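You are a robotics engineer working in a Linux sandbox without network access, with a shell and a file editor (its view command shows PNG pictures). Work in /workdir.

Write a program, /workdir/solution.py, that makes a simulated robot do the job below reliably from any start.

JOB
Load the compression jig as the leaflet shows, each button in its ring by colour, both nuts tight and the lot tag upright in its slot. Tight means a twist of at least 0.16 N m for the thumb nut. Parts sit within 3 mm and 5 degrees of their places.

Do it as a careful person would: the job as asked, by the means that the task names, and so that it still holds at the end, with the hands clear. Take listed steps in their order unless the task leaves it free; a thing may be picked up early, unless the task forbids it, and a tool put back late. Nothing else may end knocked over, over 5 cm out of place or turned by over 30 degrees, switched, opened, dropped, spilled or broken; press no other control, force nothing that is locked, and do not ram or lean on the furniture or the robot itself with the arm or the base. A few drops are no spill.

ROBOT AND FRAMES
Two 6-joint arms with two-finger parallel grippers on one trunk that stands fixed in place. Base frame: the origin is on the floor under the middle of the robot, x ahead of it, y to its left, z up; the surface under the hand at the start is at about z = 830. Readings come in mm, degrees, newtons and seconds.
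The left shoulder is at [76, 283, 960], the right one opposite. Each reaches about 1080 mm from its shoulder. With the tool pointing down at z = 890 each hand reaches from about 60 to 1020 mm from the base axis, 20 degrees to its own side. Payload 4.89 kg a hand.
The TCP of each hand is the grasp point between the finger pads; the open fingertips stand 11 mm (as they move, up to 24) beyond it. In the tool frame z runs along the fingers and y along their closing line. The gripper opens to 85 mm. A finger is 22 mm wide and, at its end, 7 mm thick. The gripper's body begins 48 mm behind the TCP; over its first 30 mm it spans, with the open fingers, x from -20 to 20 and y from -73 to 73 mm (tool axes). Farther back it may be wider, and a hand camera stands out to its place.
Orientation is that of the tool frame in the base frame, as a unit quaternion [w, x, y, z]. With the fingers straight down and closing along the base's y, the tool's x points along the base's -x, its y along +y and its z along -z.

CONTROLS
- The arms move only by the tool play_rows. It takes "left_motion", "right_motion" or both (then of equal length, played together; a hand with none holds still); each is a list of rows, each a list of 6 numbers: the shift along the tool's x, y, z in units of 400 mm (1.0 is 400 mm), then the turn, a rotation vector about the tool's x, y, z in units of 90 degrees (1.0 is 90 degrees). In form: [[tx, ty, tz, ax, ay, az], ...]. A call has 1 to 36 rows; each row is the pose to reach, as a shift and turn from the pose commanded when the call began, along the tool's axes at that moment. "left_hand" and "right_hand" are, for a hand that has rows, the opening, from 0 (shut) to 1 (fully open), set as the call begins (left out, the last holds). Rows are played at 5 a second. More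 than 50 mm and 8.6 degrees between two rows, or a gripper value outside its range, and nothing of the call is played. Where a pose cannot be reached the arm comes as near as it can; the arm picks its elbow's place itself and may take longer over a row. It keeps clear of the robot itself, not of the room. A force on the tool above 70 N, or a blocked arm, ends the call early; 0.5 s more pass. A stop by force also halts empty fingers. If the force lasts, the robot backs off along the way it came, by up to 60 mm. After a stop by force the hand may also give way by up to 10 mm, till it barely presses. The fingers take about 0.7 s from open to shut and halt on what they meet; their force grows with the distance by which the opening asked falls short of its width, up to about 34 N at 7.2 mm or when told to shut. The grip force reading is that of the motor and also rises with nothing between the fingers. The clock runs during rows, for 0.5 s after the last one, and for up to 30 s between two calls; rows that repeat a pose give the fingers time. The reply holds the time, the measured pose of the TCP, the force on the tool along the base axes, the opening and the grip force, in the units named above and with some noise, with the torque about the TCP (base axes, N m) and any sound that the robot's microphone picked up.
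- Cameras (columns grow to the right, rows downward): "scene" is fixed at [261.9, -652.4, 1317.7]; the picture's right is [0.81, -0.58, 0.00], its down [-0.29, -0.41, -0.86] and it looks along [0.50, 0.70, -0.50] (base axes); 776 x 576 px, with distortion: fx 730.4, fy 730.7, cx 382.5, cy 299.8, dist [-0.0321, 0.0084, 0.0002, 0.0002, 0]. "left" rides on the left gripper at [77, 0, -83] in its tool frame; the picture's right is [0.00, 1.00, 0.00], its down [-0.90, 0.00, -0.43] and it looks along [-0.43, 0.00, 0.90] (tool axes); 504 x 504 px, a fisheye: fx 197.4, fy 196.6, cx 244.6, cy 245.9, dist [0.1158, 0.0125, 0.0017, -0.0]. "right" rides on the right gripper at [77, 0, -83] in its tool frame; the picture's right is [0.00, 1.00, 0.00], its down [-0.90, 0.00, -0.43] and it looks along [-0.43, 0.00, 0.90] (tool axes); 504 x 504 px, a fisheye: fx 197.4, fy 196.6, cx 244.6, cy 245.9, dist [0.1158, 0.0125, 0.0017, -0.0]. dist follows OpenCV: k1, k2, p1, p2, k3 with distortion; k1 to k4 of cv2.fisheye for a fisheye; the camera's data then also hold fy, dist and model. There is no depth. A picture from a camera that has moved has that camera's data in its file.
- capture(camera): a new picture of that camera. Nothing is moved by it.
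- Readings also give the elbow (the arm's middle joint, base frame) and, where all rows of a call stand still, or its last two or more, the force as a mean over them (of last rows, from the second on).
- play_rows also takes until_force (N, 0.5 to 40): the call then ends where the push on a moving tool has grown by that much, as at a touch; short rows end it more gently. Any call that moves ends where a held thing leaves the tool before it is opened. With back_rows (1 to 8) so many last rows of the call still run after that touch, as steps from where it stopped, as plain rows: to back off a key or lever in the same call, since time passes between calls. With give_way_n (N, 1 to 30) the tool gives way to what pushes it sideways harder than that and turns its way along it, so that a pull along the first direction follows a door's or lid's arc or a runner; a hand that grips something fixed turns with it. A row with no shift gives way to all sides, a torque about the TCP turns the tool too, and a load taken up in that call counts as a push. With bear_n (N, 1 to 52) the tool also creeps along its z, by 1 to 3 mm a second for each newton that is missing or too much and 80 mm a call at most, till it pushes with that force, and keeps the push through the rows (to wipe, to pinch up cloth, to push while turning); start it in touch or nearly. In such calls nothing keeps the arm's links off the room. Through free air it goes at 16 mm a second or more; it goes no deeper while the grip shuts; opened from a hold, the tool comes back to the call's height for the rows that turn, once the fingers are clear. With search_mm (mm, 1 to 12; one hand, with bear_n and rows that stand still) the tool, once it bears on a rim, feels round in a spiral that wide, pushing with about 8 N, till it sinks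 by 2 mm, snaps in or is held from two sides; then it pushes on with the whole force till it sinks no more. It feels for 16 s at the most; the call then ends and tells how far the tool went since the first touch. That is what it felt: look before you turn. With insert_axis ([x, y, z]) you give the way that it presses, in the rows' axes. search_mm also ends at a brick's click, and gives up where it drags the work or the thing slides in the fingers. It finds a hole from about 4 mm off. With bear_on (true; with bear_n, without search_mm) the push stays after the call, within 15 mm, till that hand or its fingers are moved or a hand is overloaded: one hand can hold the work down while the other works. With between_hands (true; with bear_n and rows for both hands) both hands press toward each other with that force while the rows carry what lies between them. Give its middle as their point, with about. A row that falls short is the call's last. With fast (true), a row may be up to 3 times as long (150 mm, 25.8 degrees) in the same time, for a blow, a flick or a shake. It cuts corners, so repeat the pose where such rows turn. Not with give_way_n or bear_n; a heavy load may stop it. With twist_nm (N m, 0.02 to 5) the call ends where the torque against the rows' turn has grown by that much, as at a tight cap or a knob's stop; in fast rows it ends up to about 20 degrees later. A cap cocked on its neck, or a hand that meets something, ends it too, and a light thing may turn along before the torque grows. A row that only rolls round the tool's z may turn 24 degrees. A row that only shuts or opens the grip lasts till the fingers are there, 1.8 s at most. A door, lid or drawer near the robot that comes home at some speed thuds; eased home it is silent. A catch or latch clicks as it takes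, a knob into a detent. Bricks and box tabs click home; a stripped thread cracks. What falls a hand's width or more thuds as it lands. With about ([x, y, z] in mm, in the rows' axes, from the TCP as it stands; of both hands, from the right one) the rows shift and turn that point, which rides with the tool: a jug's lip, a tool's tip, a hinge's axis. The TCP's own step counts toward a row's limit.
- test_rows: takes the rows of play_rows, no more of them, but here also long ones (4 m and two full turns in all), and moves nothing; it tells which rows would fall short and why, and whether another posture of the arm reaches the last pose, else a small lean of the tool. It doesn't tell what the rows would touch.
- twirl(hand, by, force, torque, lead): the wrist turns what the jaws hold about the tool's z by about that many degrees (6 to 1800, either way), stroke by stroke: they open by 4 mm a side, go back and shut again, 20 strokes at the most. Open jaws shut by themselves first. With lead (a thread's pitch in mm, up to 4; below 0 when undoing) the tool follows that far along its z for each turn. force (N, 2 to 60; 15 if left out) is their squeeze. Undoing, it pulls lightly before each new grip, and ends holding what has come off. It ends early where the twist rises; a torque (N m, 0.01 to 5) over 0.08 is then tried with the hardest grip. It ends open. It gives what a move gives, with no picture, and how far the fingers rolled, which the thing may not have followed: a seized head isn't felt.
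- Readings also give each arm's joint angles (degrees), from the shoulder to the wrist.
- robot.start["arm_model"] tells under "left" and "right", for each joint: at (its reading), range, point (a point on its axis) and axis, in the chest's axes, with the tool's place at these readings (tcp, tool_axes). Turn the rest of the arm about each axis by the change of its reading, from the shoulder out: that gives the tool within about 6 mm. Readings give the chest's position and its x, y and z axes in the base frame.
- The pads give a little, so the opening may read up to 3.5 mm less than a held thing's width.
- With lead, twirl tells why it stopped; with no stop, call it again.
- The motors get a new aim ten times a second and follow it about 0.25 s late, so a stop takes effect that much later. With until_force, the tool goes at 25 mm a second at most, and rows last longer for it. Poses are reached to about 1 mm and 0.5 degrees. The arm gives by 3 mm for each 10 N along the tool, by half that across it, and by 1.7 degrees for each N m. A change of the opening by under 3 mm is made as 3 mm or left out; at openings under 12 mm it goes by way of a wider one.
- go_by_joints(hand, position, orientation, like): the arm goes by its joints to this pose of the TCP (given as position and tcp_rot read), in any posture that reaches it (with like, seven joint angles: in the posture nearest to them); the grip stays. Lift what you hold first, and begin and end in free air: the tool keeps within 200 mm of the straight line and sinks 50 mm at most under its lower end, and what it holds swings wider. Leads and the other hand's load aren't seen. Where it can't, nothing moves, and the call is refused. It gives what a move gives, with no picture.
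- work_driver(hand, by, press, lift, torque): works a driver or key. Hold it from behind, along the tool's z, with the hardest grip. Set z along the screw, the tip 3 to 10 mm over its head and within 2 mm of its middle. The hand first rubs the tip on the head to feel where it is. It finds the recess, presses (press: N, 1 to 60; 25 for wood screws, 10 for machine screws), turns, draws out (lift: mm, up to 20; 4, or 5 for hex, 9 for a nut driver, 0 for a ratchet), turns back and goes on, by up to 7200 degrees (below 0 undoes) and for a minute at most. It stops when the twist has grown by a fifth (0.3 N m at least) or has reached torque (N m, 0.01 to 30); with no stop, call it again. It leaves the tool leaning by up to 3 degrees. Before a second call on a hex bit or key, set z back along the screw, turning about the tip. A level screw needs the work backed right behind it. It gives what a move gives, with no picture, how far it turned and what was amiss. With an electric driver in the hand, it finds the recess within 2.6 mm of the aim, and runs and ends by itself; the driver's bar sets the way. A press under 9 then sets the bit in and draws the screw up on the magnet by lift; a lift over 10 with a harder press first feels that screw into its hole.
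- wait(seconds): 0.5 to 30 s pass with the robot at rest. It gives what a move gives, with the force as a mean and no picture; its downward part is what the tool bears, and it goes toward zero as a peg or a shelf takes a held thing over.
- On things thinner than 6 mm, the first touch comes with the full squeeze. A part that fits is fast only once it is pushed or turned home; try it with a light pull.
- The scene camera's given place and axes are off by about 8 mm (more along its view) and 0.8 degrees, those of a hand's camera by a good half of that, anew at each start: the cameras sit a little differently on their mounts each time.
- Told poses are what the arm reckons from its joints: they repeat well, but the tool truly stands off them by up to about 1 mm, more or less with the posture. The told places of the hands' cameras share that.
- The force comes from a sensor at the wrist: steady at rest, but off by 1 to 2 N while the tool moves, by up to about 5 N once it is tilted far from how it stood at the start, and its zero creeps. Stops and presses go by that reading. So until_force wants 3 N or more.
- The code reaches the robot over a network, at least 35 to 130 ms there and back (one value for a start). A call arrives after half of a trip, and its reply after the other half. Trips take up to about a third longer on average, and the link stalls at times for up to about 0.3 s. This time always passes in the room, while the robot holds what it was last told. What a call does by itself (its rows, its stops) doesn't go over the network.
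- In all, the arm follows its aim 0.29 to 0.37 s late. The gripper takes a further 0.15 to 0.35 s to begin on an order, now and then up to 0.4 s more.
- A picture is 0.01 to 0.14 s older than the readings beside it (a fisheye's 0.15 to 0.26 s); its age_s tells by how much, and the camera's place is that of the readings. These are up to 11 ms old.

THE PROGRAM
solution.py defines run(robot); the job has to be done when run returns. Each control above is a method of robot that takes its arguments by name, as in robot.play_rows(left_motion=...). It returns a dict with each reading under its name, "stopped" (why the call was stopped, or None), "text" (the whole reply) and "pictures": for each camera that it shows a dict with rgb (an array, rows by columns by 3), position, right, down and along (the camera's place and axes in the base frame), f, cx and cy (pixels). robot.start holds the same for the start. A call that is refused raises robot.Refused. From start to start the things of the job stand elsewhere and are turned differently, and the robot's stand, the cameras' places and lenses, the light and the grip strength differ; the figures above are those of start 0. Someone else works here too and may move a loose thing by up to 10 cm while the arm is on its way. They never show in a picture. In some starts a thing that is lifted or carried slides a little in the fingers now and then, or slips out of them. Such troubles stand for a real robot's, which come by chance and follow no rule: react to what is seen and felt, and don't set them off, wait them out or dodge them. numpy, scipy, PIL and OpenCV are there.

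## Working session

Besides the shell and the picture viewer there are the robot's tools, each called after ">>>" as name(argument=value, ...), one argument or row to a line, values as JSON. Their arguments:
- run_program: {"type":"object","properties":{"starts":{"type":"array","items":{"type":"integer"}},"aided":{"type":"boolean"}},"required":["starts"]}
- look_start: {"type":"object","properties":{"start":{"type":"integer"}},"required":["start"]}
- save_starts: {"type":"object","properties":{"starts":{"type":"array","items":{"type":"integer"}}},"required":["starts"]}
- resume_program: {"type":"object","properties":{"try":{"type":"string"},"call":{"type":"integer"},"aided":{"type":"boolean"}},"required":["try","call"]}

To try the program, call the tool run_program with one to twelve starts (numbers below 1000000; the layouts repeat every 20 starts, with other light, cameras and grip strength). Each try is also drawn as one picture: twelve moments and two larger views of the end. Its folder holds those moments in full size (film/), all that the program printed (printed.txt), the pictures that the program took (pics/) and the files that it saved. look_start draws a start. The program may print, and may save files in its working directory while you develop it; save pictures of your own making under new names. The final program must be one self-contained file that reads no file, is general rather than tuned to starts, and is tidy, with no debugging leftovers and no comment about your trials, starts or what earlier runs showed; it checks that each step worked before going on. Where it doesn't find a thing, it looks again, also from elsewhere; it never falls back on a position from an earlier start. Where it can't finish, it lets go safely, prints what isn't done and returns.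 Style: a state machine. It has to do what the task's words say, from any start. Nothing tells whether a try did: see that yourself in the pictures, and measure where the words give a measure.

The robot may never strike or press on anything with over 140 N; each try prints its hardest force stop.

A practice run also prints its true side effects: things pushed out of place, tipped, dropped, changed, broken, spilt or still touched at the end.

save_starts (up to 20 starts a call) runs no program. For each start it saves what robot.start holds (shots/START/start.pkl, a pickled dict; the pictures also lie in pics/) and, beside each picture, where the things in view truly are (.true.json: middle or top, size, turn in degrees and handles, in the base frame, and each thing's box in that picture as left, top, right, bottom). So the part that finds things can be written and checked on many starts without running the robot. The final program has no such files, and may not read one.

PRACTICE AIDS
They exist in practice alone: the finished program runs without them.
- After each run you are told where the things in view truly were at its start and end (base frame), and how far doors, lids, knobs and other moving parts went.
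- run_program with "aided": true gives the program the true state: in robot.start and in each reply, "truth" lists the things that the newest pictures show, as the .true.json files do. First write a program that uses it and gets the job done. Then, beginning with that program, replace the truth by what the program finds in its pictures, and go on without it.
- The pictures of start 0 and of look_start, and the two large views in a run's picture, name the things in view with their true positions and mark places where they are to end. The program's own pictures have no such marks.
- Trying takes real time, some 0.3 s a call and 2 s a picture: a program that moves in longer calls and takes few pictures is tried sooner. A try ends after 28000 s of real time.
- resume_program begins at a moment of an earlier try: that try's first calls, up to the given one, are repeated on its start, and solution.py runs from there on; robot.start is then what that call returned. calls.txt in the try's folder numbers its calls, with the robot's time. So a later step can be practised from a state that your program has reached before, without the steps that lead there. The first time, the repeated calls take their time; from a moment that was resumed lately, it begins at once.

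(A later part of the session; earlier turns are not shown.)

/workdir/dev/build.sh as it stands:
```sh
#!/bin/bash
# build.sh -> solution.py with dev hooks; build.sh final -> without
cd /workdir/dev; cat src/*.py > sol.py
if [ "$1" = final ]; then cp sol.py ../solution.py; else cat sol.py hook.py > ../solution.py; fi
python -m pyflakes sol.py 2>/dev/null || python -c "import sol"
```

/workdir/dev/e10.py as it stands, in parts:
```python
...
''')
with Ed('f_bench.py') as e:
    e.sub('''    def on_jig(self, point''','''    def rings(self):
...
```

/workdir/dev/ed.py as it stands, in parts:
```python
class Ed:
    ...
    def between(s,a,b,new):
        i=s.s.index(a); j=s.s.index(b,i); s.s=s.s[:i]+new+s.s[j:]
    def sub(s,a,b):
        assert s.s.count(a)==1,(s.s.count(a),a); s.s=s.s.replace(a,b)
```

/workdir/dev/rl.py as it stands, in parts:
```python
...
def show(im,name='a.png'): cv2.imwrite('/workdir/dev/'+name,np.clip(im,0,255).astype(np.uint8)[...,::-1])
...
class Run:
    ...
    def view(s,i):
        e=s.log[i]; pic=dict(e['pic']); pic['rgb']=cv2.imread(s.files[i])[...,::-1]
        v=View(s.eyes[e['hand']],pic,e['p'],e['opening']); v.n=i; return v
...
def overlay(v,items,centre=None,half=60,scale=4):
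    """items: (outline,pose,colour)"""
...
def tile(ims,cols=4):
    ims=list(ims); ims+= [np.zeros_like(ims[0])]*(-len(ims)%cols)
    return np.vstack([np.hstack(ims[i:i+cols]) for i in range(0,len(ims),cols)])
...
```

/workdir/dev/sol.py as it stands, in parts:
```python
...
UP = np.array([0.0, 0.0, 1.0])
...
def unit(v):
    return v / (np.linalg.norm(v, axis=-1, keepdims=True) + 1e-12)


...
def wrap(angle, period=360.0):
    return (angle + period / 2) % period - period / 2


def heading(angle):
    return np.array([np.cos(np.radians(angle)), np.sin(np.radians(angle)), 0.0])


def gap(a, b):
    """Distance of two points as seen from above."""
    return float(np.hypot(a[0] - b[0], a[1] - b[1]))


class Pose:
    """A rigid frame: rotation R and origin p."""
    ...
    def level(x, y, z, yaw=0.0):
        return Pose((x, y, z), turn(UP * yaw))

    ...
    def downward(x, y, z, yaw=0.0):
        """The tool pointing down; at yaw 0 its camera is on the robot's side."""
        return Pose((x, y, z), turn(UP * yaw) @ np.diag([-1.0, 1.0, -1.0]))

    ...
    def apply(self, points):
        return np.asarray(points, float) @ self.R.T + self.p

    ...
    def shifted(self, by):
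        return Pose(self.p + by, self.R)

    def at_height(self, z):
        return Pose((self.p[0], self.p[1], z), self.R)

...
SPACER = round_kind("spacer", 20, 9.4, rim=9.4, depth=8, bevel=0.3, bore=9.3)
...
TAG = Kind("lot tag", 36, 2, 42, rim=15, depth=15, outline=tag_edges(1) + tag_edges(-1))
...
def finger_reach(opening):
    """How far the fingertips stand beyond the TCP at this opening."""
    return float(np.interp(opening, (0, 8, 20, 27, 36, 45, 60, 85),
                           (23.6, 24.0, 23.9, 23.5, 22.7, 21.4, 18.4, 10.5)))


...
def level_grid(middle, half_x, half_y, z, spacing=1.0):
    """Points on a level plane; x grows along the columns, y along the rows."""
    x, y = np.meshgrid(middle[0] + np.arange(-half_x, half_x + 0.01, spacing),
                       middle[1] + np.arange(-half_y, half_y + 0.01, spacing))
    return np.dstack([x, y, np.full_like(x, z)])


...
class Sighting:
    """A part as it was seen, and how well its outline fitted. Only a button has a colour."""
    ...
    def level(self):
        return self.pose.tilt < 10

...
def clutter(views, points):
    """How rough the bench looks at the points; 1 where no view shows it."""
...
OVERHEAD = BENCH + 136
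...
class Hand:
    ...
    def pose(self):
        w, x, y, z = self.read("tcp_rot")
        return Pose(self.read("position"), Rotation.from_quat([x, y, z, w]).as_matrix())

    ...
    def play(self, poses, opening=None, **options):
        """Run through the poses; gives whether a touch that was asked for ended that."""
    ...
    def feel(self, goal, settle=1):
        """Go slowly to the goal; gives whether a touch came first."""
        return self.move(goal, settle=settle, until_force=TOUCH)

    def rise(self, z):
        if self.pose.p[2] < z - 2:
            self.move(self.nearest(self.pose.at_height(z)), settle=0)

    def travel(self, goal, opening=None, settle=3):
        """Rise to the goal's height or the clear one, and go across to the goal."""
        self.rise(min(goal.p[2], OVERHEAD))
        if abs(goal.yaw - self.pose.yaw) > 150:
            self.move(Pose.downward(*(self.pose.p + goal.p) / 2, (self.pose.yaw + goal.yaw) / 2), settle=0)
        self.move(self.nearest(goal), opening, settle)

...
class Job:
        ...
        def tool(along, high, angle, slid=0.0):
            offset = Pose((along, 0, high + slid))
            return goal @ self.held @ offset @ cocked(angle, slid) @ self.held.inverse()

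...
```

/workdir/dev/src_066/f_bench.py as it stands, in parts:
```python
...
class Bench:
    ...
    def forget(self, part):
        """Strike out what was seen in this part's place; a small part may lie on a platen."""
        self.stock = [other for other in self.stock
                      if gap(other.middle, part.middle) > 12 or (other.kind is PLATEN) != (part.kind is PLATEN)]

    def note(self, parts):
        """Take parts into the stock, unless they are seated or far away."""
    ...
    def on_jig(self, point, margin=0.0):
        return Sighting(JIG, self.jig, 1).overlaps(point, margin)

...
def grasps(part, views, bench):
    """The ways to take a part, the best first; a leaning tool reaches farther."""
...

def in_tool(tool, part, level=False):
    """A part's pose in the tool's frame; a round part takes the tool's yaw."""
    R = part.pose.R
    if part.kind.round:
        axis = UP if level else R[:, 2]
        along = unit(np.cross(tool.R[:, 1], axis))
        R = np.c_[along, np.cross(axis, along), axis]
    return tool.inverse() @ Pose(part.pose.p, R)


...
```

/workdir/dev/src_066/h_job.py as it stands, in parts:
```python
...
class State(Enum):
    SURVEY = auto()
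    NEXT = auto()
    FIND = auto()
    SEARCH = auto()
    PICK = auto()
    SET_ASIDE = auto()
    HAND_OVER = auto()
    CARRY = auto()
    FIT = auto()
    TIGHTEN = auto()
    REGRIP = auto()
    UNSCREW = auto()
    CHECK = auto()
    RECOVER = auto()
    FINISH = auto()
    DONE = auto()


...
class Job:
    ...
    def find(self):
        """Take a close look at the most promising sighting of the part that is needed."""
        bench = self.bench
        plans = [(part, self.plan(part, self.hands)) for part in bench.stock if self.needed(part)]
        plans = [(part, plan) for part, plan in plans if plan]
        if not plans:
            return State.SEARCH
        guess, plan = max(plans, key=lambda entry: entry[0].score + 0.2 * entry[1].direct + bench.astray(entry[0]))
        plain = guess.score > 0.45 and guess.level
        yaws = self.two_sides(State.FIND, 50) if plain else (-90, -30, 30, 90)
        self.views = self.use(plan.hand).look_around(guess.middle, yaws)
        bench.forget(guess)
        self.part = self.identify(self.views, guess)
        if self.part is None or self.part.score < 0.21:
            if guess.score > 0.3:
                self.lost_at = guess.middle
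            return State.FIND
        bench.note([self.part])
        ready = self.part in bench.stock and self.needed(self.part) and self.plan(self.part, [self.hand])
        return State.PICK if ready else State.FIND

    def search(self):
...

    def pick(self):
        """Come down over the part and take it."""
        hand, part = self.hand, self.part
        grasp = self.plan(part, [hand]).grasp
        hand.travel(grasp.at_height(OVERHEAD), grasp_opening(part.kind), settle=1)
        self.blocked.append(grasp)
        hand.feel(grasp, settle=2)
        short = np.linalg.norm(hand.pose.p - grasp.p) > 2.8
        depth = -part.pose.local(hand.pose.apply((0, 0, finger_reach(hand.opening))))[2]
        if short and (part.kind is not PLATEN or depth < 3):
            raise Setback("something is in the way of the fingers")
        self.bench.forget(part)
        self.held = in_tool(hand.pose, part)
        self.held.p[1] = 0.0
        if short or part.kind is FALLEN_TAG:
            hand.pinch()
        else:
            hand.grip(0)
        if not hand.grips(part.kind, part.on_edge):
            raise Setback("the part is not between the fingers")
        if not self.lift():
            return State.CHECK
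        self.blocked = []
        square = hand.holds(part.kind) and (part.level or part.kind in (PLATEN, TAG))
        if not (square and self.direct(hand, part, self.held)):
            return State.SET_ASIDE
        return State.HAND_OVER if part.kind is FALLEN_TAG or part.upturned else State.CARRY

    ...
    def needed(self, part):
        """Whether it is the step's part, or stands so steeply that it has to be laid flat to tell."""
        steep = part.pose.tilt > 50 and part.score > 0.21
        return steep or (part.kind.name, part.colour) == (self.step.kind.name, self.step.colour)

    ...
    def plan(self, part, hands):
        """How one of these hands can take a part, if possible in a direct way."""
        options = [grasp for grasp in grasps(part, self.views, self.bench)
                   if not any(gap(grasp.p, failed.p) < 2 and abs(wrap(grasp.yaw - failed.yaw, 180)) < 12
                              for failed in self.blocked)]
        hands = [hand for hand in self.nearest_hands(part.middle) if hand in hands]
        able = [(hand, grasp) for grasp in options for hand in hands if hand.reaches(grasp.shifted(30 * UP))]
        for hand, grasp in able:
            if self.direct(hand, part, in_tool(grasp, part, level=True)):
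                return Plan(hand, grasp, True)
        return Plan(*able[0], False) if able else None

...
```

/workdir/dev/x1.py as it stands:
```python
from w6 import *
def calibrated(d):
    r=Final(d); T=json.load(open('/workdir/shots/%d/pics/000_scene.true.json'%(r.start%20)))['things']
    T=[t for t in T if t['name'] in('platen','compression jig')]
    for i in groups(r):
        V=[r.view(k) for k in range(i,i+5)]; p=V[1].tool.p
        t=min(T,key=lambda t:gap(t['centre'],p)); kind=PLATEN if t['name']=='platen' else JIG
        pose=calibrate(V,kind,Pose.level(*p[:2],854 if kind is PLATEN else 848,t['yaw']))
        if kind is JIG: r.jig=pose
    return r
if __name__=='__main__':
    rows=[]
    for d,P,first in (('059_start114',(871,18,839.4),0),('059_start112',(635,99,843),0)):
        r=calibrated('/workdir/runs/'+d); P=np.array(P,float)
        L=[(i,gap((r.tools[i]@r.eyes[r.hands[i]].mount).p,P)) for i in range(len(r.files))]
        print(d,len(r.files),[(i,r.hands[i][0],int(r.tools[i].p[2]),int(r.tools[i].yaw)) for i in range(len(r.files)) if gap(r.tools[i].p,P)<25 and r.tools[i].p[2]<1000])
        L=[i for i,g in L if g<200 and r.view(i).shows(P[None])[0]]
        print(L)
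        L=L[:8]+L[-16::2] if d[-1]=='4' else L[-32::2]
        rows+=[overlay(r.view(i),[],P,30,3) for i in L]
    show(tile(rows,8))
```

>>> run_program(
  starts=[116,117,118,119,132,134],
  aided=false,
)

```text
start 116: the program ran to its end; ended at 1176 s after 383 calls; force stops 0; side effects: none; picture: runs/066_start116/film.png
truly, at the start (base frame, mm): compression jig middle [680.0, 100.0, 865.0], turned -90.0 degrees; steel spacer middle [658.0, 224.0, 839.0], turned 38.0 degrees; steel spacer middle [684.0, 512.0, 835.0], turned -94.0 degrees; test button middle [760.0, 326.0, 844.0], turned -146.0 degrees; test button middle [663.0, 353.0, 844.0], turned 109.0 degrees; test button middle [618.0, 457.0, 841.0], turned 103.0 degrees; platen middle [664.0, -116.0, 850.0], turned -89.0 degrees; steel spacer middle [543.0, 442.0, 835.0], turned -95.0 degrees; steel spacer middle [818.0, 527.0, 835.0], turned -32.0 degrees; test button middle [697.0, 294.0, 844.0], turned 105.0 degrees; test button middle [754.0, 275.0, 844.0], turned -90.0 degrees; test button middle [776.0, 418.0, 844.0], turned 5.0 degrees; platen middle [752.0, -115.0, 850.0], turned -89.0 degrees; lot tag middle [762.0, -240.0, 859.0], turned 1.0 degrees; thumb nut middle [685.0, -359.0, 838.0], turned 37.0 degrees; thumb nut middle [753.0, -331.0, 838.0], turned -95.0 degrees
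truly, at the end (base frame, mm): compression jig middle [680.0, 100.0, 865.0], turned -90.0 degrees; steel spacer middle [680.0, 34.0, 873.0], turned -136.0 degrees; platen middle [681.0, 100.0, 864.0], turned -90.0 degrees; steel spacer middle [680.0, 166.0, 853.0], turned -156.0 degrees; steel spacer middle [681.0, 166.0, 873.0], turned 77.0 degrees; test button middle [680.0, 137.0, 875.0], turned 175.0 degrees; test button middle [680.0, 100.0, 875.0], turned 169.0 degrees; test button middle [680.0, 64.0, 875.0], turned -15.0 degrees; platen middle [681.0, 100.0, 885.0], turned -90.0 degrees; lot tag middle [634.0, 162.0, 869.0], turned 90.0 degrees; thumb nut middle [680.0, 166.0, 898.0], turned 27.0 degrees; thumb nut middle [680.0, 34.0, 898.0], turned -115.0 degrees; parts board middle [690.0, 340.0, 834.0], turned -90.0 degrees; parts board middle [700.0, -141.0, 840.0], turned -89.0 degrees

start 117: the program ran to its end; ended at 1175 s after 387 calls; force stops 0; side effects: none; picture: runs/066_start117/film.png
truly, at the start (base frame, mm): compression jig middle [688.0, 70.0, 865.0], turned 172.0 degrees; steel spacer middle [737.0, 458.0, 835.0], turned -154.0 degrees; steel spacer middle [558.0, 427.0, 835.0], turned 161.0 degrees; test button middle [837.0, 331.0, 836.0], turned -163.0 degrees; test button middle [727.0, 294.0, 844.0], turned -18.0 degrees; test button middle [605.0, 442.0, 836.0], turned 89.0 degrees; platen middle [580.0, -171.0, 850.0], turned -114.0 degrees; steel spacer middle [550.0, 170.0, 835.0], turned 145.0 degrees; steel spacer middle [796.0, 175.0, 835.0], turned -70.0 degrees; test button middle [698.0, 225.0, 844.0], turned -90.0 degrees; test button middle [745.0, 173.0, 842.0], turned 2.0 degrees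; test button middle [743.0, 373.0, 844.0], turned 4.0 degrees; platen middle [660.0, -207.0, 850.0], turned -114.0 degrees; lot tag middle [617.0, -325.0, 859.0], turned -24.0 degrees; thumb nut middle [484.0, -223.0, 842.0], turned -18.0 degrees; thumb nut middle [639.0, -431.0, 838.0], turned -7.0 degrees
truly, at the end (base frame, mm): compression jig middle [688.0, 70.0, 865.0], turned 172.0 degrees; steel spacer middle [622.0, 79.0, 853.0], turned -162.0 degrees; steel spacer middle [623.0, 80.0, 873.0], turned 173.0 degrees; test button middle [724.0, 65.0, 854.0], turned -141.0 degrees; test button middle [689.0, 70.0, 854.0], turned -57.0 degrees; test button middle [652.0, 75.0, 854.0], turned 111.0 degrees; platen middle [688.0, 70.0, 885.0], turned 172.0 degrees; steel spacer middle [753.0, 61.0, 873.0], turned 111.0 degrees; test button middle [725.0, 66.0, 875.0], turned -138.0 degrees; test button middle [688.0, 70.0, 875.0], turned -92.0 degrees; test button middle [652.0, 75.0, 875.0], turned -86.0 degrees; platen middle [688.0, 70.0, 864.0], turned 172.0 degrees; lot tag middle [755.0, 107.0, 869.0], turned -8.0 degrees; thumb nut middle [623.0, 80.0, 898.0], turned -75.0 degrees; thumb nut middle [753.0, 61.0, 898.0], turned -26.0 degrees; parts board middle [603.0, -209.0, 840.0], turned -114.0 degrees

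start 118: the program ran to its end; ended at 1251 s after 412 calls; force stops 0; side effects: none; picture: runs/066_start118/film.png
truly, at the start (base frame, mm): compression jig middle [670.0, -4.0, 865.0], turned 116.0 degrees; steel spacer middle [564.0, 392.0, 843.0], turned 82.0 degrees; steel spacer middle [772.0, 340.0, 835.0], turned 8.0 degrees; test button middle [681.0, 294.0, 844.0], turned -85.0 degrees; test button middle [625.0, 303.0, 844.0], turned 172.0 degrees; test button middle [619.0, 354.0, 844.0], turned -85.0 degrees; platen middle [604.0, -230.0, 850.0], turned -90.0 degrees; steel spacer middle [599.0, 240.0, 843.0], turned 109.0 degrees; steel spacer middle [520.0, 76.0, 835.0], turned 115.0 degrees; test button middle [605.0, 183.0, 844.0], turned 31.0 degrees; test button middle [731.0, 200.0, 841.0], turned 32.0 degrees; test button middle [760.0, 253.0, 836.0], turned -175.0 degrees; platen middle [692.0, -230.0, 850.0], turned -90.0 degrees; lot tag middle [700.0, -355.0, 859.0], turned 0.0 degrees; thumb nut middle [480.0, -424.0, 838.0], turned -41.0 degrees; thumb nut middle [625.0, -451.0, 838.0], turned -124.0 degrees
truly, at the end (base frame, mm): compression jig middle [670.0, -4.0, 865.0], turned 116.0 degrees; steel spacer middle [641.0, 55.0, 853.0], turned -1.0 degrees; platen middle [670.0, -3.0, 885.0], turned -64.0 degrees; steel spacer middle [641.0, 55.0, 873.0], turned 50.0 degrees; platen middle [670.0, -4.0, 864.0], turned -64.0 degrees; lot tag middle [738.0, -39.0, 869.0], turned -64.0 degrees; thumb nut middle [641.0, 55.0, 898.0], turned -168.0 degrees; thumb nut middle [699.0, -63.0, 898.0], turned -144.0 degrees; parts board middle [617.0, 289.0, 834.0], turned -85.0 degrees; parts board middle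 [640.0, -255.0, 840.0], turned -90.0 degrees
spacer at -66 mm, 0 mm over the base: the part is not between the fingers
thumb nut at +66 mm, 41 mm over the base: stopped in row 3 (right hand): the held thing left the tool; the commanded pose is now the measured one

start 119: the program ran to its end; ended at 1169 s after 369 calls; force stops 0; side effects: none; picture: runs/066_start119/film.png
truly, at the start (base frame, mm): compression jig middle [664.0, 84.0, 865.0], turned 141.0 degrees; steel spacer middle [661.0, 515.0, 835.0], turned -117.0 degrees; steel spacer middle [814.0, 446.0, 835.0], turned -163.0 degrees; test button middle [767.0, 396.0, 836.0], turned -179.0 degrees; test button middle [588.0, 359.0, 844.0], turned 17.0 degrees; test button middle [648.0, 405.0, 844.0], turned -90.0 degrees; platen middle [604.0, -130.0, 850.0], turned -90.0 degrees; steel spacer middle [598.0, 482.0, 835.0], turned -23.0 degrees; steel spacer middle [501.0, 371.0, 835.0], turned -22.0 degrees; test button middle [671.0, 311.0, 844.0], turned 168.0 degrees; test button middle [741.0, 239.0, 842.0], turned 79.0 degrees; test button middle [729.0, 456.0, 842.0], turned 171.0 degrees; platen middle [692.0, -130.0, 850.0], turned -90.0 degrees; lot tag middle [700.0, -255.0, 859.0], turned 0.0 degrees; thumb nut middle [547.0, -183.0, 846.0], turned -90.0 degrees; thumb nut middle [591.0, -330.0, 838.0], turned -120.0 degrees
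truly, at the end (base frame, mm): compression jig middle [664.0, 84.0, 865.0], turned 141.0 degrees; steel spacer middle [715.0, 43.0, 873.0], turned -137.0 degrees; test button middle [664.0, 83.0, 854.0], turned -42.0 degrees; test button middle [636.0, 106.0, 854.0], turned -169.0 degrees; platen middle [665.0, 84.0, 864.0], turned -39.0 degrees; steel spacer middle [613.0, 126.0, 853.0], turned -12.0 degrees; steel spacer middle [613.0, 126.0, 873.0], turned -59.0 degrees; test button middle [692.0, 61.0, 875.0], turned 80.0 degrees; test button middle [664.0, 84.0, 875.0], turned 49.0 degrees; test button middle [636.0, 107.0, 875.0], turned -121.0 degrees; platen middle [664.0, 84.0, 885.0], turned -39.0 degrees; lot tag middle [741.0, 80.0, 869.0], turned -40.0 degrees; thumb nut middle [613.0, 126.0, 898.0], turned -143.0 degrees; thumb nut middle [715.0, 42.0, 898.0], turned -147.0 degrees; parts board middle [640.0, 340.0, 834.0], turned -90.0 degrees; parts board middle [640.0, -155.0, 840.0], turned -90.0 degrees

start 132: the program ran to its end; ended at 784 s after 327 calls; force stops 0; side effects: none; picture: runs/066_start132/film.png
truly, at the start (base frame, mm): compression jig middle [649.0, -2.0, 865.0], turned 88.0 degrees; steel spacer middle [503.0, 361.0, 835.0], turned 114.0 degrees; steel spacer middle [694.0, 358.0, 839.0], turned 155.0 degrees; test button middle [754.0, 240.0, 844.0], turned -90.0 degrees; test button middle [604.0, 235.0, 844.0], turned 162.0 degrees; test button middle [624.0, 422.0, 836.0], turned 142.0 degrees; platen middle [654.0, -230.0, 850.0], turned -90.0 degrees; steel spacer middle [636.0, 124.0, 839.0], turned -1.0 degrees; steel spacer middle [786.0, 76.0, 835.0], turned -127.0 degrees;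 test button middle [589.0, 160.0, 842.0], turned 50.0 degrees; test button middle [754.0, 175.0, 844.0], turned -90.0 degrees; test button middle [817.0, 369.0, 836.0], turned 168.0 degrees; platen middle [742.0, -230.0, 850.0], turned -90.0 degrees; lot tag middle [750.0, -355.0, 859.0], turned 0.0 degrees; thumb nut middle [536.0, -258.0, 838.0], turned 145.0 degrees; thumb nut middle [722.0, -447.0, 838.0], turned 162.0 degrees
truly, at the end (base frame, mm): compression jig middle [649.0, -2.0, 865.0], turned 88.0 degrees; steel spacer middle [585.0, 196.0, 835.0], turned -165.0 degrees; platen middle [650.0, -2.0, 864.0], turned -92.0 degrees; steel spacer middle [647.0, -68.0, 873.0], turned 9.0 degrees; steel spacer middle [652.0, 65.0, 853.0], turned -69.0 degrees; test button middle [589.0, 160.0, 842.0], turned 50.0 degrees; test button middle [754.0, 175.0, 844.0], turned -90.0 degrees; test button middle [817.0, 369.0, 836.0], turned 168.0 degrees; platen middle [742.0, -230.0, 850.0], turned -90.0 degrees; lot tag middle [750.0, -355.0, 859.0], turned 0.0 degrees; thumb nut middle [536.0, -258.0, 838.0], turned 145.0 degrees; thumb nut middle [722.0, -447.0, 838.0], turned 162.0 degrees; parts board middle [690.0, -255.0, 840.0], turned -90.0 degrees; parts board middle [690.0, 240.0, 834.0], turned -90.0 degrees
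spacer at -66 mm, 0 mm over the base: the part is not between the fingers
spacer at +66 mm, 20 mm over the base: stopped in row 8 (left hand): the held thing left the tool; the commanded pose is now the measured one
spacer at +66 mm, 20 mm over the base: something is in the way of the fingers
spacer at +66 mm, 20 mm over the base: something is in the way of the fingers
spacer at +66 mm, 20 mm over the base: something is in the way of the fingers
spacer at +66 mm, 20 mm over the base: something is in the way of the fingers
spacer at +66 mm, 20 mm over the base: something is in the way of the fingers
spacer at +66 mm, 20 mm over the base: something is in the way of the fingers
spacer at +66 mm, 20 mm over the base: something is in the way of the fingers
spacer at +66 mm, 20 mm over the base: something is in the way of the fingers
spacer at +66 mm, 20 mm over the base: something is in the way of the fingers
spacer at +66 mm, 20 mm over the base: something is in the way of the fingers
spacer at +66 mm, 20 mm over the base: giving up at PICK
Not done: spacer at +66 mm, 20 mm over the base
Not done: red button at -36 mm, 20 mm over the base
Not done: yellow button at +0 mm, 20 mm over the base
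Not done: green button at +36 mm, 20 mm over the base
Not done: platen at +0 mm, 33 mm over the base
Not done: thumb nut at -66 mm, 41 mm over the base
Not done: thumb nut at +66 mm, 41 mm over the base
Not done: lot tag at -62 mm, 0 mm over the base

start 134: the program ran to its end; ended at 1398 s after 458 calls; force stops 0; side effects: none; picture: runs/066_start134/film.png
truly, at the start (base frame, mm): compression jig middle [780.0, 0.0, 865.0], turned -90.0 degrees; steel spacer middle [871.0, 18.0, 835.0], turned -82.0 degrees; steel spacer middle [548.0, 80.0, 835.0], turned -80.0 degrees; test button middle [913.0, 242.0, 836.0], turned -167.0 degrees; test button middle [792.0, 229.0, 844.0], turned -89.0 degrees; test button middle [698.0, 391.0, 836.0], turned 9.0 degrees; platen middle [761.0, -239.0, 850.0], turned -89.0 degrees; steel spacer middle [592.0, 104.0, 835.0], turned -45.0 degrees; steel spacer middle [864.0, -50.0, 835.0], turned 102.0 degrees; test button middle [771.0, 123.0, 844.0], turned -79.0 degrees; test button middle [860.0, 202.0, 844.0], turned 23.0 degrees; test button middle [925.0, 346.0, 836.0], turned 25.0 degrees; platen middle [849.0, -237.0, 850.0], turned -89.0 degrees; lot tag middle [860.0, -362.0, 859.0], turned 1.0 degrees; thumb nut middle [595.0, -139.0, 838.0], turned -3.0 degrees; thumb nut middle [712.0, -364.0, 846.0], turned -111.0 degrees
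truly, at the end (base frame, mm): compression jig middle [780.0, 0.0, 865.0], turned -90.0 degrees; steel spacer middle [780.0, -66.0, 873.0], turned -50.0 degrees; platen middle [781.0, 0.0, 885.0], turned 90.0 degrees; steel spacer middle [780.0, -66.0, 853.0], turned -178.0 degrees; platen middle [780.0, 0.0, 864.0], turned 90.0 degrees; lot tag middle [734.0, 63.0, 869.0], turned 90.0 degrees; thumb nut middle [780.0, 66.0, 898.0], turned -67.0 degrees; thumb nut middle [780.0, -66.0, 898.0], turned -17.0 degrees
pink button at -36 mm, 0 mm over the base: it does not sit right
```

View /workdir/runs/066_start132/film.png

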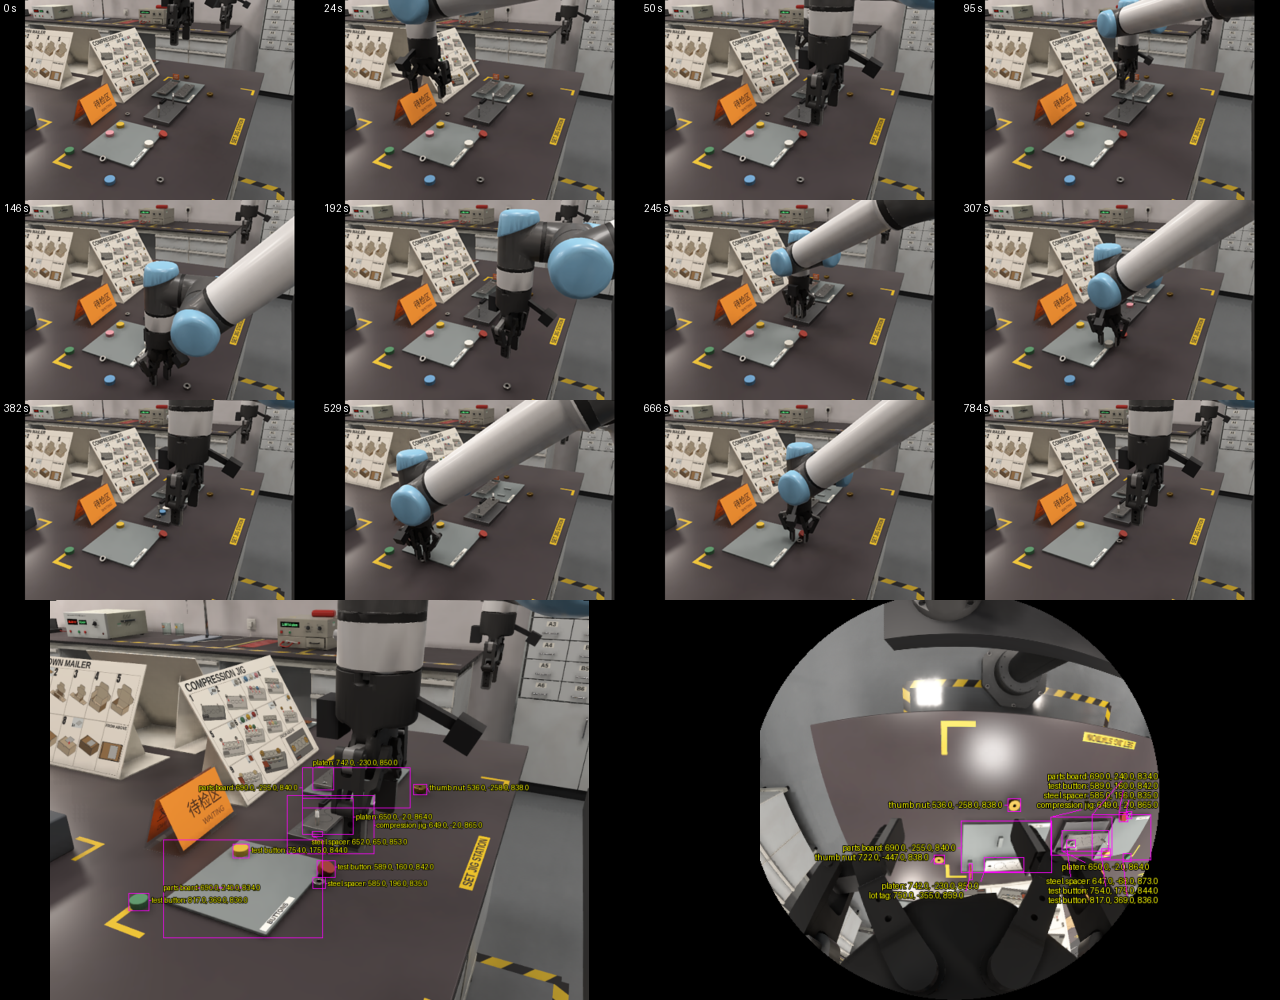

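```bash
cd /workdir; ls runs/066_start132 runs/066_start132/pics | head -30; ls runs/066_start132/pics | wc -l; sed -n 150,330p runs/066_start132/calls.txt | cut -c1-170; cat dev/fl.py dev/mkres.py dev/mk.sh dev/res.py
```

```text
runs/066_start132:
calls.txt
film
film.png
pics
printed.txt
solution.py

runs/066_start132/pics:
000_left.json
000_left.png
000_right.json
000_right.png
000_scene.json
000_scene.png
004_left.json
004_left.png
006_left.json
006_left.png
009_left.json
009_left.png
011_left.json
011_left.png
014_left.json
014_left.png
016_left.json
016_left.png
019_left.json
019_left.png
021_left.json
204
150 356.0 s play_rows
151 357.3 s play_rows
152 362.6 s play_rows
153 362.7 s capture
154 363.8 s play_rows
155 367.6 s play_rows
156 369.3 s play_rows
157 370.8 s play_rows
158 373.9 s play_rows
159 374.0 s capture
160 378.3 s play_rows
161 378.4 s capture
162 382.4 s play_rows
163 385.9 s play_rows
164 386.0 s capture
165 391.1 s play_rows
166 391.1 s capture
167 393.7 s play_rows
168 399.1 s play_rows
169 401.4 s play_rows
170 402.8 s play_rows
171 405.7 s play_rows
172 405.7 s capture
173 407.1 s play_rows
174 409.4 s play_rows
175 416.1 s play_rows
176 417.2 s play_rows
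177 418.3 s play_rows
178 420.0 s play_rows
179 421.5 s play_rows
180 424.6 s play_rows
181 424.7 s capture
182 429.0 s play_rows
183 429.0 s capture
184 433.1 s play_rows
185 437.8 s play_rows
186 437.8 s capture
187 441.5 s play_rows
188 441.6 s capture
189 445.1 s play_rows
190 445.2 s capture
191 448.7 s play_rows
192 448.7 s capture
193 451.1 s play_rows
194 456.4 s play_rows
195 458.3 s play_rows
196 459.6 s play_rows
197 463.9 s play_rows
198 468.2 s play_rows
199 470.0 s play_rows
200 471.5 s play_rows
201 474.0 s play_rows
202 474.1 s capture
203 479.2 s play_rows
204 479.3 s capture
205 483.6 s play_rows
206 488.8 s play_rows
207 490.9 s play_rows
208 492.3 s play_rows
209 497.0 s play_rows
210 497.0 s capture
211 498.2 s play_rows
212 501.2 s play_rows
213 502.9 s play_rows
214 504.2 s play_rows
215 508.6 s play_rows
216 508.6 s capture
217 512.1 s play_rows
218 512.2 s capture
219 515.7 s play_rows
220 515.8 s capture
221 519.3 s play_rows
222 519.3 s capture
223 521.7 s play_rows
224 526.9 s play_rows
225 528.8 s play_rows
226 530.1 s play_rows
227 534.5 s play_rows
228 539.0 s play_rows
229 540.8 s play_rows
230 542.3 s play_rows
231 544.8 s play_rows
232 544.9 s capture
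233 550.0 s play_rows
234 550.1 s capture
235 554.4 s play_rows
236 559.9 s play_rows
237 561.6 s play_rows
238 562.9 s play_rows
239 565.2 s play_rows
240 566.6 s play_rows
241 568.5 s play_rows
242 569.4 s play_rows
243 572.9 s play_rows
244 573.0 s capture
245 575.1 s play_rows
246 575.1 s capture
247 579.9 s play_rows
248 579.9 s capture
249 584.6 s play_rows
250 584.7 s capture
251 586.8 s play_rows
252 586.8 s capture
253 595.8 s play_rows
254 595.9 s capture
255 601.0 s play_rows
256 601.1 s capture
257 606.6 s play_rows
258 611.9 s play_rows
259 613.4 s play_rows
260 616.4 s play_rows
261 616.4 s capture
262 621.5 s play_rows
263 621.6 s capture
264 624.2 s play_rows
265 629.4 s play_rows
266 630.9 s play_rows
267 632.5 s play_rows
268 632.5 s capture
269 637.7 s play_rows
270 637.7 s capture
271 641.5 s play_rows
272 646.8 s play_rows
273 648.3 s play_rows
274 650.5 s play_rows
275 650.5 s capture
276 655.7 s play_rows
277 655.7 s capture
278 660.9 s play_rows
279 666.1 s play_rows
280 667.7 s play_rows
281 670.2 s play_rows
282 670.3 s capture
283 675.4 s play_rows
284 675.4 s capture
285 678.0 s play_rows
286 683.3 s play_rows
287 684.9 s play_rows
288 687.1 s play_rows
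289 687.1 s capture
290 692.4 s play_rows
291 692.4 s capture
292 695.8 s play_rows
293 701.1 s play_rows
294 702.6 s play_rows
295 704.3 s play_rows
296 704.4 s capture
297 709.5 s play_rows
298 709.6 s capture
299 713.0 s play_rows
300 718.2 s play_rows
301 719.7 s play_rows
302 721.8 s play_rows
303 721.9 s capture
304 727.0 s play_rows
305 727.1 s capture
306 732.7 s play_rows
307 737.9 s play_rows
308 739.4 s play_rows
309 741.5 s play_rows
310 741.6 s capture
311 746.7 s play_rows
312 746.8 s capture
313 749.8 s play_rows
314 755.0 s play_rows
315 756.5 s play_rows
316 758.6 s play_rows
317 758.7 s capture
318 763.8 s play_rows
319 763.9 s capture
320 766.8 s play_rows
321 772.0 s play_rows
322 773.6 s play_rows
323 775.3 s play_rows
324 775.4 s capture
325 780.5 s play_rows
326 780.5 s capture
327 783.7 s play_rows
"""loader for runs of the final build (pictures + their json only)"""
from rl import *
class Final:
    def __init__(s,r):
        s.dir=rundir(r); s.start=int(s.dir.split('start')[-1]); s.eyes={}
        for h in('left','right'):
            p=json.load(open(s.dir+'/pics/000_%s.json'%h)); R=Pose.downward(0,0,0).R
            s.eyes[h]=Eye(Pose(np.array(p['position'])-R@(77,0,-83),R),p)
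        s.files=sorted([f for f in glob.glob(s.dir+'/pics/*.png') if not os.path.basename(f).startswith('000_')],key=lambda f:int(os.path.basename(f).split('_')[0]))
        s.hands=[os.path.basename(f)[:-4].split('_')[1] for f in s.files]
        s.pics=[json.load(open(f[:-3]+'json')) for f in s.files]
        s.tools=[told_camera(p)@s.eyes[h].told_mount.inverse() for p,h in zip(s.pics,s.hands)]
    def view(s,i,opening=85):
        p=dict(s.pics[i]); p['rgb']=cv2.imread(s.files[i])[...,::-1]
        v=View(s.eyes[s.hands[i]],p,s.tools[i].p,opening); v.n=i; return v
"""mkres.py RUN: writes log.pkl (eyes, jig, survey views) for a run of the final build, so that res.py can resume it"""
from x1 import *
d='/workdir/runs/'+sys.argv[1]; r=calibrated(d); n=groups(r)[0]
i=[i for i in groups(r)][-1]; r.jig=face_slot([r.view(k) for k in range(i,i+5)],r.jig)
log=[dict(hand=r.hands[i],pic=r.pics[i],p=r.tools[i].p,opening=85,state='survey' if i<n else '') for i in range(len(r.files))]
pickle.dump(dict(log=log,eyes={h:[(m.p,m.R) for m in(e.told_mount,e.mount)] for h,e in r.eyes.items()},jig=(r.jig.p,r.jig.R)),open(d+'/log.pkl','wb'))
print(r.jig.p,r.jig.yaw)
#!/bin/bash
# mk.sh RUN TODO LOST [exp] : resume solution
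cd /workdir/dev; ./build.sh; (cat sol.py hook.py res.py; echo "RUN='$1'; TODO=$2; LOST=$3"; cat ${4:-exp8.py}) > ../solution.py

# ===== resume helper (dev) =====
import pickle as _pk2
def resumed(robot,run):
    D=_pk2.load(open('/workdir/runs/%s/log.pkl'%run,'rb')); n=int(run.split('start')[-1])
    S=_pk2.load(open('/workdir/shots/%d/start.pkl'%(n%20),'rb'))
    now=dict(robot.start); robot.start=S
    j=Job(robot); robot.start=now
    r=robot.wait(seconds=0.5)
    for h in j.hands:
        h.reading=r; h.eye.told_mount,h.eye.mount=[Pose(*m) for m in D['eyes'][h.name]]; h.eye.calibrated=True
    j.bench.jig=Pose(*D['jig'])
    return j
def truth(robot,hand,name):
    c=robot.capture(camera=hand.name)
    return [(t['centre'],t['tilt'],t['yaw']) for t in c['truth'] if name in t['name']]
def dump(j):
    _pk2.dump(dict(log=_LOG,eyes={h.name:[(m.p,m.R) for m in(h.eye.told_mount,h.eye.mount)] for h in j.hands},jig=(j.bench.jig.p,j.bench.jig.R)),open('log.pkl','wb'))
def rl_survey(j,run):
    import glob,os
    d='/workdir/runs/'+run; D=_pk2.load(open(d+'/log.pkl','rb')); log=D['log']
    files=sorted([f for f in glob.glob(d+'/pics/*.png') if not os.path.basename(f).startswith('000_')],key=lambda f:int(os.path.basename(f).split('_')[0])); files=files[len(files)-len(log):]
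    eyes={h.name:h.eye for h in j.hands}
    for e,f in zip(log,files):
        if e['state']=='survey' and e['p'][2]>1030: j.bench.views.append(View(eyes[e['hand']],dict(e['pic'],rgb=cv2.imread(f)[...,::-1]),e['p'],e['opening']))
    T=__import__('json').load(open('/workdir/shots/%d/pics/000_scene.true.json'%(int(run.split('start')[-1])%20)))['things']
    xs=[t['centre'][0] for t in T]; j.bench.front,j.bench.back=min(xs),max(xs)
```

```bash
cd /workdir/dev; cat x1.py; python mkres.py 066_start132; cat > y1.py <<'EOF'
from rl import *
r=Run('066_start132')
ims=[]
idx=[i for i,f in enumerate(r.files) if int(os.path.basename(f)[:3])>=253]
for i in idx[:6]+idx[-2:]:
    v=r.view(i); print(i,os.path.basename(r.files[i]),v.tool.p,v.tool.yaw)
    ims.append(overlay(v,[(SPACER.outline,Pose.level(585,196,839.4),(0,255,0))],(585,196,835),half=60,scale=3))
show(tile(ims,4))
EOF
python y1.py
```

```text
from w6 import *
def calibrated(d):
    r=Final(d); T=json.load(open('/workdir/shots/%d/pics/000_scene.true.json'%(r.start%20)))['things']
    T=[t for t in T if t['name'] in('platen','compression jig')]
    for i in groups(r):
        V=[r.view(k) for k in range(i,i+5)]; p=V[1].tool.p
        t=min(T,key=lambda t:gap(t['centre'],p)); kind=PLATEN if t['name']=='platen' else JIG
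        pose=calibrate(V,kind,Pose.level(*p[:2],854 if kind is PLATEN else 848,t['yaw']))
        if kind is JIG: r.jig=pose
    return r
if __name__=='__main__':
    rows=[]
    for d,P,first in (('059_start114',(871,18,839.4),0),('059_start112',(635,99,843),0)):
        r=calibrated('/workdir/runs/'+d); P=np.array(P,float)
        L=[(i,gap((r.tools[i]@r.eyes[r.hands[i]].mount).p,P)) for i in range(len(r.files))]
        print(d,len(r.files),[(i,r.hands[i][0],int(r.tools[i].p[2]),int(r.tools[i].yaw)) for i in range(len(r.files)) if gap(r.tools[i].p,P)<25 and r.tools[i].p[2]<1000])
        L=[i for i,g in L if g<200 and r.view(i).shows(P[None])[0]]
        print(L)
        L=L[:8]+L[-16::2] if d[-1]=='4' else L[-32::2]
        rows+=[overlay(r.view(i),[],P,30,3) for i in L]
    show(tile(rows,8))
[648.32  -0.91 848.  ] 88.13649002631635
66 255_left.png [694.33 358.08 967.38] 89.776928444729
67 257_left.png [694.31 357.81 967.26] 30.07854416522736
68 259_left.png [694.2  357.55 966.12] -29.955872257108364
69 261_left.png [693.46 358.06 966.97] -89.98033527715158
70 272_left.png [545.23 280.76 967.05] -19.97909414273179
71 274_left.png [545.12 281.57 967.31] 79.78982725776913
97 370_left.png [584.32 196.3  967.08] 49.80596454175083
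98 372_left.png [584.25 195.95 966.27] -50.03960030914426
```

View /workdir/dev/a.png

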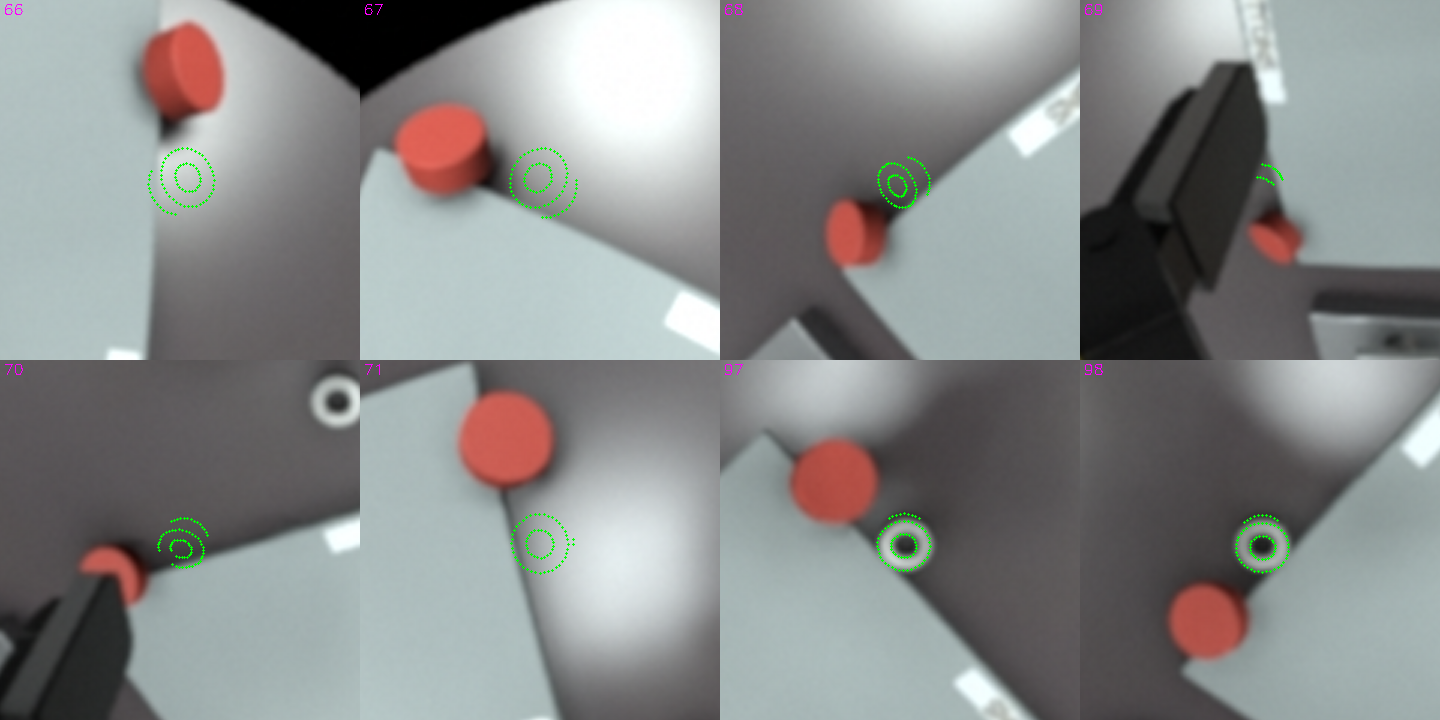

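```bash
cd /workdir/dev; cat exp8.py; cat hook.py; cat tr.sh; cat exp21.py
```

```text
def run(robot):
    R=_Robot(robot); j=resumed(R,RUN); _S['job']=j
    r=rl_survey(j,RUN)
    j.bench.done=[s for i,s in enumerate(j.steps) if i not in TODO]
    j.lost_at=LOST and np.array(LOST)
    j.visits[None,State.SURVEY]=0
    j.survey=lambda: State.NEXT
    try: j.run()
    finally: _p('END cpu %.0f'%_tm.process_time()); dump(j)


# ===== dev hooks =====
import pickle as _pk, time as _tm, traceback as _tb
np.set_printoptions(precision=1,suppress=True,linewidth=200)
_CAP=1100; _LOG=[]; _F=open('trace.txt','w'); _S={'state':'','job':None,'truth':None}
def _p(*a): print(*a,file=_F,flush=True)
class _Robot:
    def __init__(s,r): s.r=r; s.start=r.start; s.Refused=r.Refused; s.n=0
    def __getattr__(s,name):
        def call(**k):
            if s.n>=_CAP or _tm.process_time()>1500: raise SystemExit('dev cap reached')
            out=getattr(s.r,name)(**k); s.n+=1
            if name=='capture': _S['pic']=out['pictures'][k['camera']]; _S['truth']=out.get('truth')
            else:
                h=k.get('hand') or ('left' if 'left_motion' in k else 'right'); st=out['stopped'] or ''
                _p('   %d %s %s'%(s.n,name[:5],h[0]),np.array(out[h+'_position']),'w',out[h+'_grip_width'],'F',np.array(out[h+'_contact_force']),{a:b for a,b in k.items() if a in('bear_n','search_mm','until_force')} or '',out.get('fingers rolled',''),'TOUCH' if 'as was asked' in st else st[:200])
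            return out
        return call
_look=Hand.look
def _look2(self):
    v=_look(self); j=_S['job']; v.n=len(_LOG)
    _LOG.append(dict(hand=self.name,pic={k:x for k,x in _S['pic'].items() if k!='rgb'},p=self.pose.p,opening=self.opening,state=_S['state'],step=j.steps.index(j.step) if j.step else -1,truth=_S['truth'],call=j.robot.n,
        held=None if j.held is None else (j.held.p.copy(),j.held.R.copy()),kind=j.part and j.part.kind.name))
    return v
Hand.look=_look2
def _f(s): return 'None' if s is None else '%s %s %s tilt %.0f yaw %.1f s %.2f'%(s.kind.name,s.colour or '',s.middle,s.pose.tilt,s.pose.yaw,s.score)
def _wrap(name):
    f=getattr(Job,name)
    def g(self):
        _S['state']=name; _p('== %s [%s] view %d cpu %.0f'%(name.upper(),self.step,len(_LOG),_tm.process_time()))
        try: return f(self)
        except Setback as e: _p('!! SETBACK',e); raise
        finally:
            if name in('survey','search'):
                if self.bench.jig: _p('  jig',self.bench.jig.p,'%.2f'%self.bench.jig.yaw)
                for s in self.bench.stock: _p('  stock',_f(s))
            if name=='find' and self.step.kind is PLATEN: _p('  part',_f(self.part))
            if name in('pick','carry') and self.held is not None: _p('  held',self.held.p,'tilt %.1f'%self.held.tilt)
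    setattr(Job,name,g)
for _s in State:
    if _s is not State.DONE: _wrap(_s.name.lower())
def _trace(name):
    f=globals()[name]
    def g(*a,**k):
        r=f(*a,**k)
        if _S['state'] not in('survey','search'): _p('    %s ->'%name,_f(r))
        return r
    globals()[name]=g
for _n in('identify_round','identify_tag','locate_held','locate_seated'): _trace(_n)
_jip=Job.track_jig
def _jip2(self,views):
    j=self.bench.jig; sp=support(views,LOADED_JIG.outline,j,within=1.5); r=_jip(self,views)
    _p('    jig %s %.2f'%(r,sp),self.bench.jig.p[:2],'%.2f'%self.bench.jig.yaw,'truth',[(t['centre'],t['tilt']) for t in _S['truth'] or [] if gap(t['centre'],views[0].tool.p)<25 and t['centre'][2]>POST_TOP]); return r
Job.track_jig=_jip2
def run(robot):
    j=Job(_Robot(robot)); _S['job']=j
    try: j.run()
    finally:
        _p('END cpu %.0f'%_tm.process_time())
        _pk.dump(dict(log=_LOG,eyes={h.name:[(m.p,m.R) for m in(h.eye.told_mount,h.eye.mount)] for h in j.hands},jig=j.bench.jig and (j.bench.jig.p,j.bench.jig.R)),open('log.pkl','wb'))
#!/bin/bash
# tr.sh run : compact trace
for d in /workdir/runs/$1*; do echo "### $(basename $d) calls $(grep -c . $d/calls.txt) $(tail -1 $d/trace.txt | cut -c1-40)"; grep "^==\|^!!" $d/trace.txt | awk '/^!!/{printf "{%s} ", substr($0,12,70); next} $2=="NEXT"{printf "| "; next} {printf "%s ", substr($2,1,1) tolower(substr($2,2,2))} END{print ""}' | sed 's/Fin Pic Car Fit Che/ok/g; s/Fin Pic Car Fit Tig Che/ok/g'; grep -v "^$" $d/printed.txt | grep "Not done\|sit right\|giving\|Error\|line \|While" | tail -6 | cut -c1-150; done

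# dev: drop parts at chosen moments
import os as _os
_DROPS={
 135:{2:("fit",60),5:("carry",.8),8:("carry",.93),11:("carry",.9),14:("carry",.93)},
 136:{0:("carry",.93),3:("fit",50),7:("carry",.96),10:("carry",.9),14:("fit",55)},
 137:{1:("carry",.88),4:("carry",.92),6:("carry",.85),12:("carry",.9),14:("carry",.85)},
 138:{0:("carry",.8),2:("carry",.85),9:("fit",45),13:("carry",.95),14:("carry",.99)},
}.get(int(_os.getcwd().split("start")[-1]),{})
_dropped=set()
def _drop(name):
    f=getattr(Job,name)
    def g(self):
        k=self.steps.index(self.step)
        if k in _DROPS and _DROPS[k][0]==name and k not in _dropped:
            _dropped.add(k); h=self.hand; goal=self.seating(h,self.held); a=_DROPS[k][1]
            _p('== DROP [%s] %s %s'%(self.step,name,a))
            top=goal.at_height(self.carrying_height())
            if name=='fit': h.move(top); h.move(goal.at_height(min(goal.p[2]+a,top.p[2])),settle=0)
            else: h.move(h.pose.nudged(h.pose.twist_to(top)*a),settle=0)
            h.grip(self.part.kind.width+5); h.grip(0)
            raise Setback('dropped on purpose')
        return f(self)
    setattr(Job,name,g)
_drop('carry'); _drop('fit')
```

```bash
cd /workdir/dev; cat > e11.py <<'EOF'
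from ed import Ed
with Ed('f_bench.py') as e:
    e.sub('''def in_tool(''','''def alike(grasp, other, apart, angle):
    return gap(grasp.p, other.p) < apart and abs(wrap(grasp.yaw - other.yaw, 180)) < angle


def open_side(views, part):
    """The direction in which the bench beside a part looks clearest, as an angle."""
    size = np.array([part.kind.length, part.kind.width]) / 2
    around = level_grid((0, 0), *size + 36, 0, 3)
    outside = (abs(around[..., :2]) - size).max(2)
    points = Pose.level(*part.middle, part.pose.yaw).apply(around)
    rough = clutter(views, points) * (outside > 4) / (outside + 10).clip(10)
    toward = unit(points - part.middle)
    return min(range(0, 360, 15), key=lambda way: np.average(rough, weights=(toward @ heading(way)).clip(0) ** 2))


def in_tool(''')
with Ed('h_job.py') as e:
    e.sub('''    PICK = auto()
''','''    DRAG = auto()
    PICK = auto()
''')
    e.sub('''        ready = self.part in bench.stock and self.needed(self.part) and self.plan(self.part, [self.hand])
        return State.PICK if ready else State.FIND
''','''        if not (self.part in bench.stock and self.needed(self.part) and self.plan(self.part, [self.hand])):
            return State.FIND
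        failures = sum(gap(grasp.p, self.part.middle) < 20 for grasp in self.blocked)
        hemmed_in = failures >= (4 if bench.on_jig(self.part.middle) else 2) and self.part.kind is not TAG
        return State.DRAG if hemmed_in else State.PICK
''')
    e.sub('''    def pick(self):
''','''    def drag(self):
        """Draw a part that the fingers can't get round into the open, with their shut tips on its top."""
        hand, part = self.hand, self.part
        way = open_side(self.views, part)
        tool = Pose.downward(*part.middle, wrap(way + 90, 180)).shifted((finger_reach(0) - 3) * UP)
        self.blocked = []
        hand.travel(tool.at_height(OVERHEAD), 0)
        if hand.feel(tool):
            hand.play([hand.pose.shifted(far * heading(way)) for far in range(0, 31, 2)], bear_n=4)
            self.bench.forget(part)
            self.bench.note([Sighting(part.kind, part.pose.shifted(30 * heading(way)), part.score, part.colour)])
        hand.rise(OVERHEAD)
        return State.FIND

    def pick(self):
''')
    e.between('''        options = [grasp for grasp in grasps(part''','''        hands = [hand for hand in self.nearest''','''        options = [grasp for grasp in grasps(part, self.views, self.bench)
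                   if not any(alike(grasp, failed, 2, 12) for failed in self.blocked)]
        options.sort(key=lambda grasp: sum(alike(grasp, failed, 20, 40) for failed in self.blocked))
''')
EOF
python e11.py; ./mk.sh 066_start132 "[7,8]" "(560,240,900)"; sed -n 236,246p ../runs/066_start132/calls.txt; ls ../runs/066_start132/pics | grep png | tail -32 | head -8
```

```text
236 559.9 s play_rows
237 561.6 s play_rows
238 562.9 s play_rows
239 565.2 s play_rows
240 566.6 s play_rows
241 568.5 s play_rows
242 569.4 s play_rows
243 572.9 s play_rows
244 573.0 s capture
245 575.1 s play_rows
246 575.1 s capture
257_left.png
259_left.png
261_left.png
272_left.png
274_left.png
285_left.png
287_left.png
289_left.png
```

```bash
cd /workdir/dev; ./mk.sh 066_start132 "[7,8,9,10,11,12,13,14]" "(560,240,900)"
```

```text
(no output)
```

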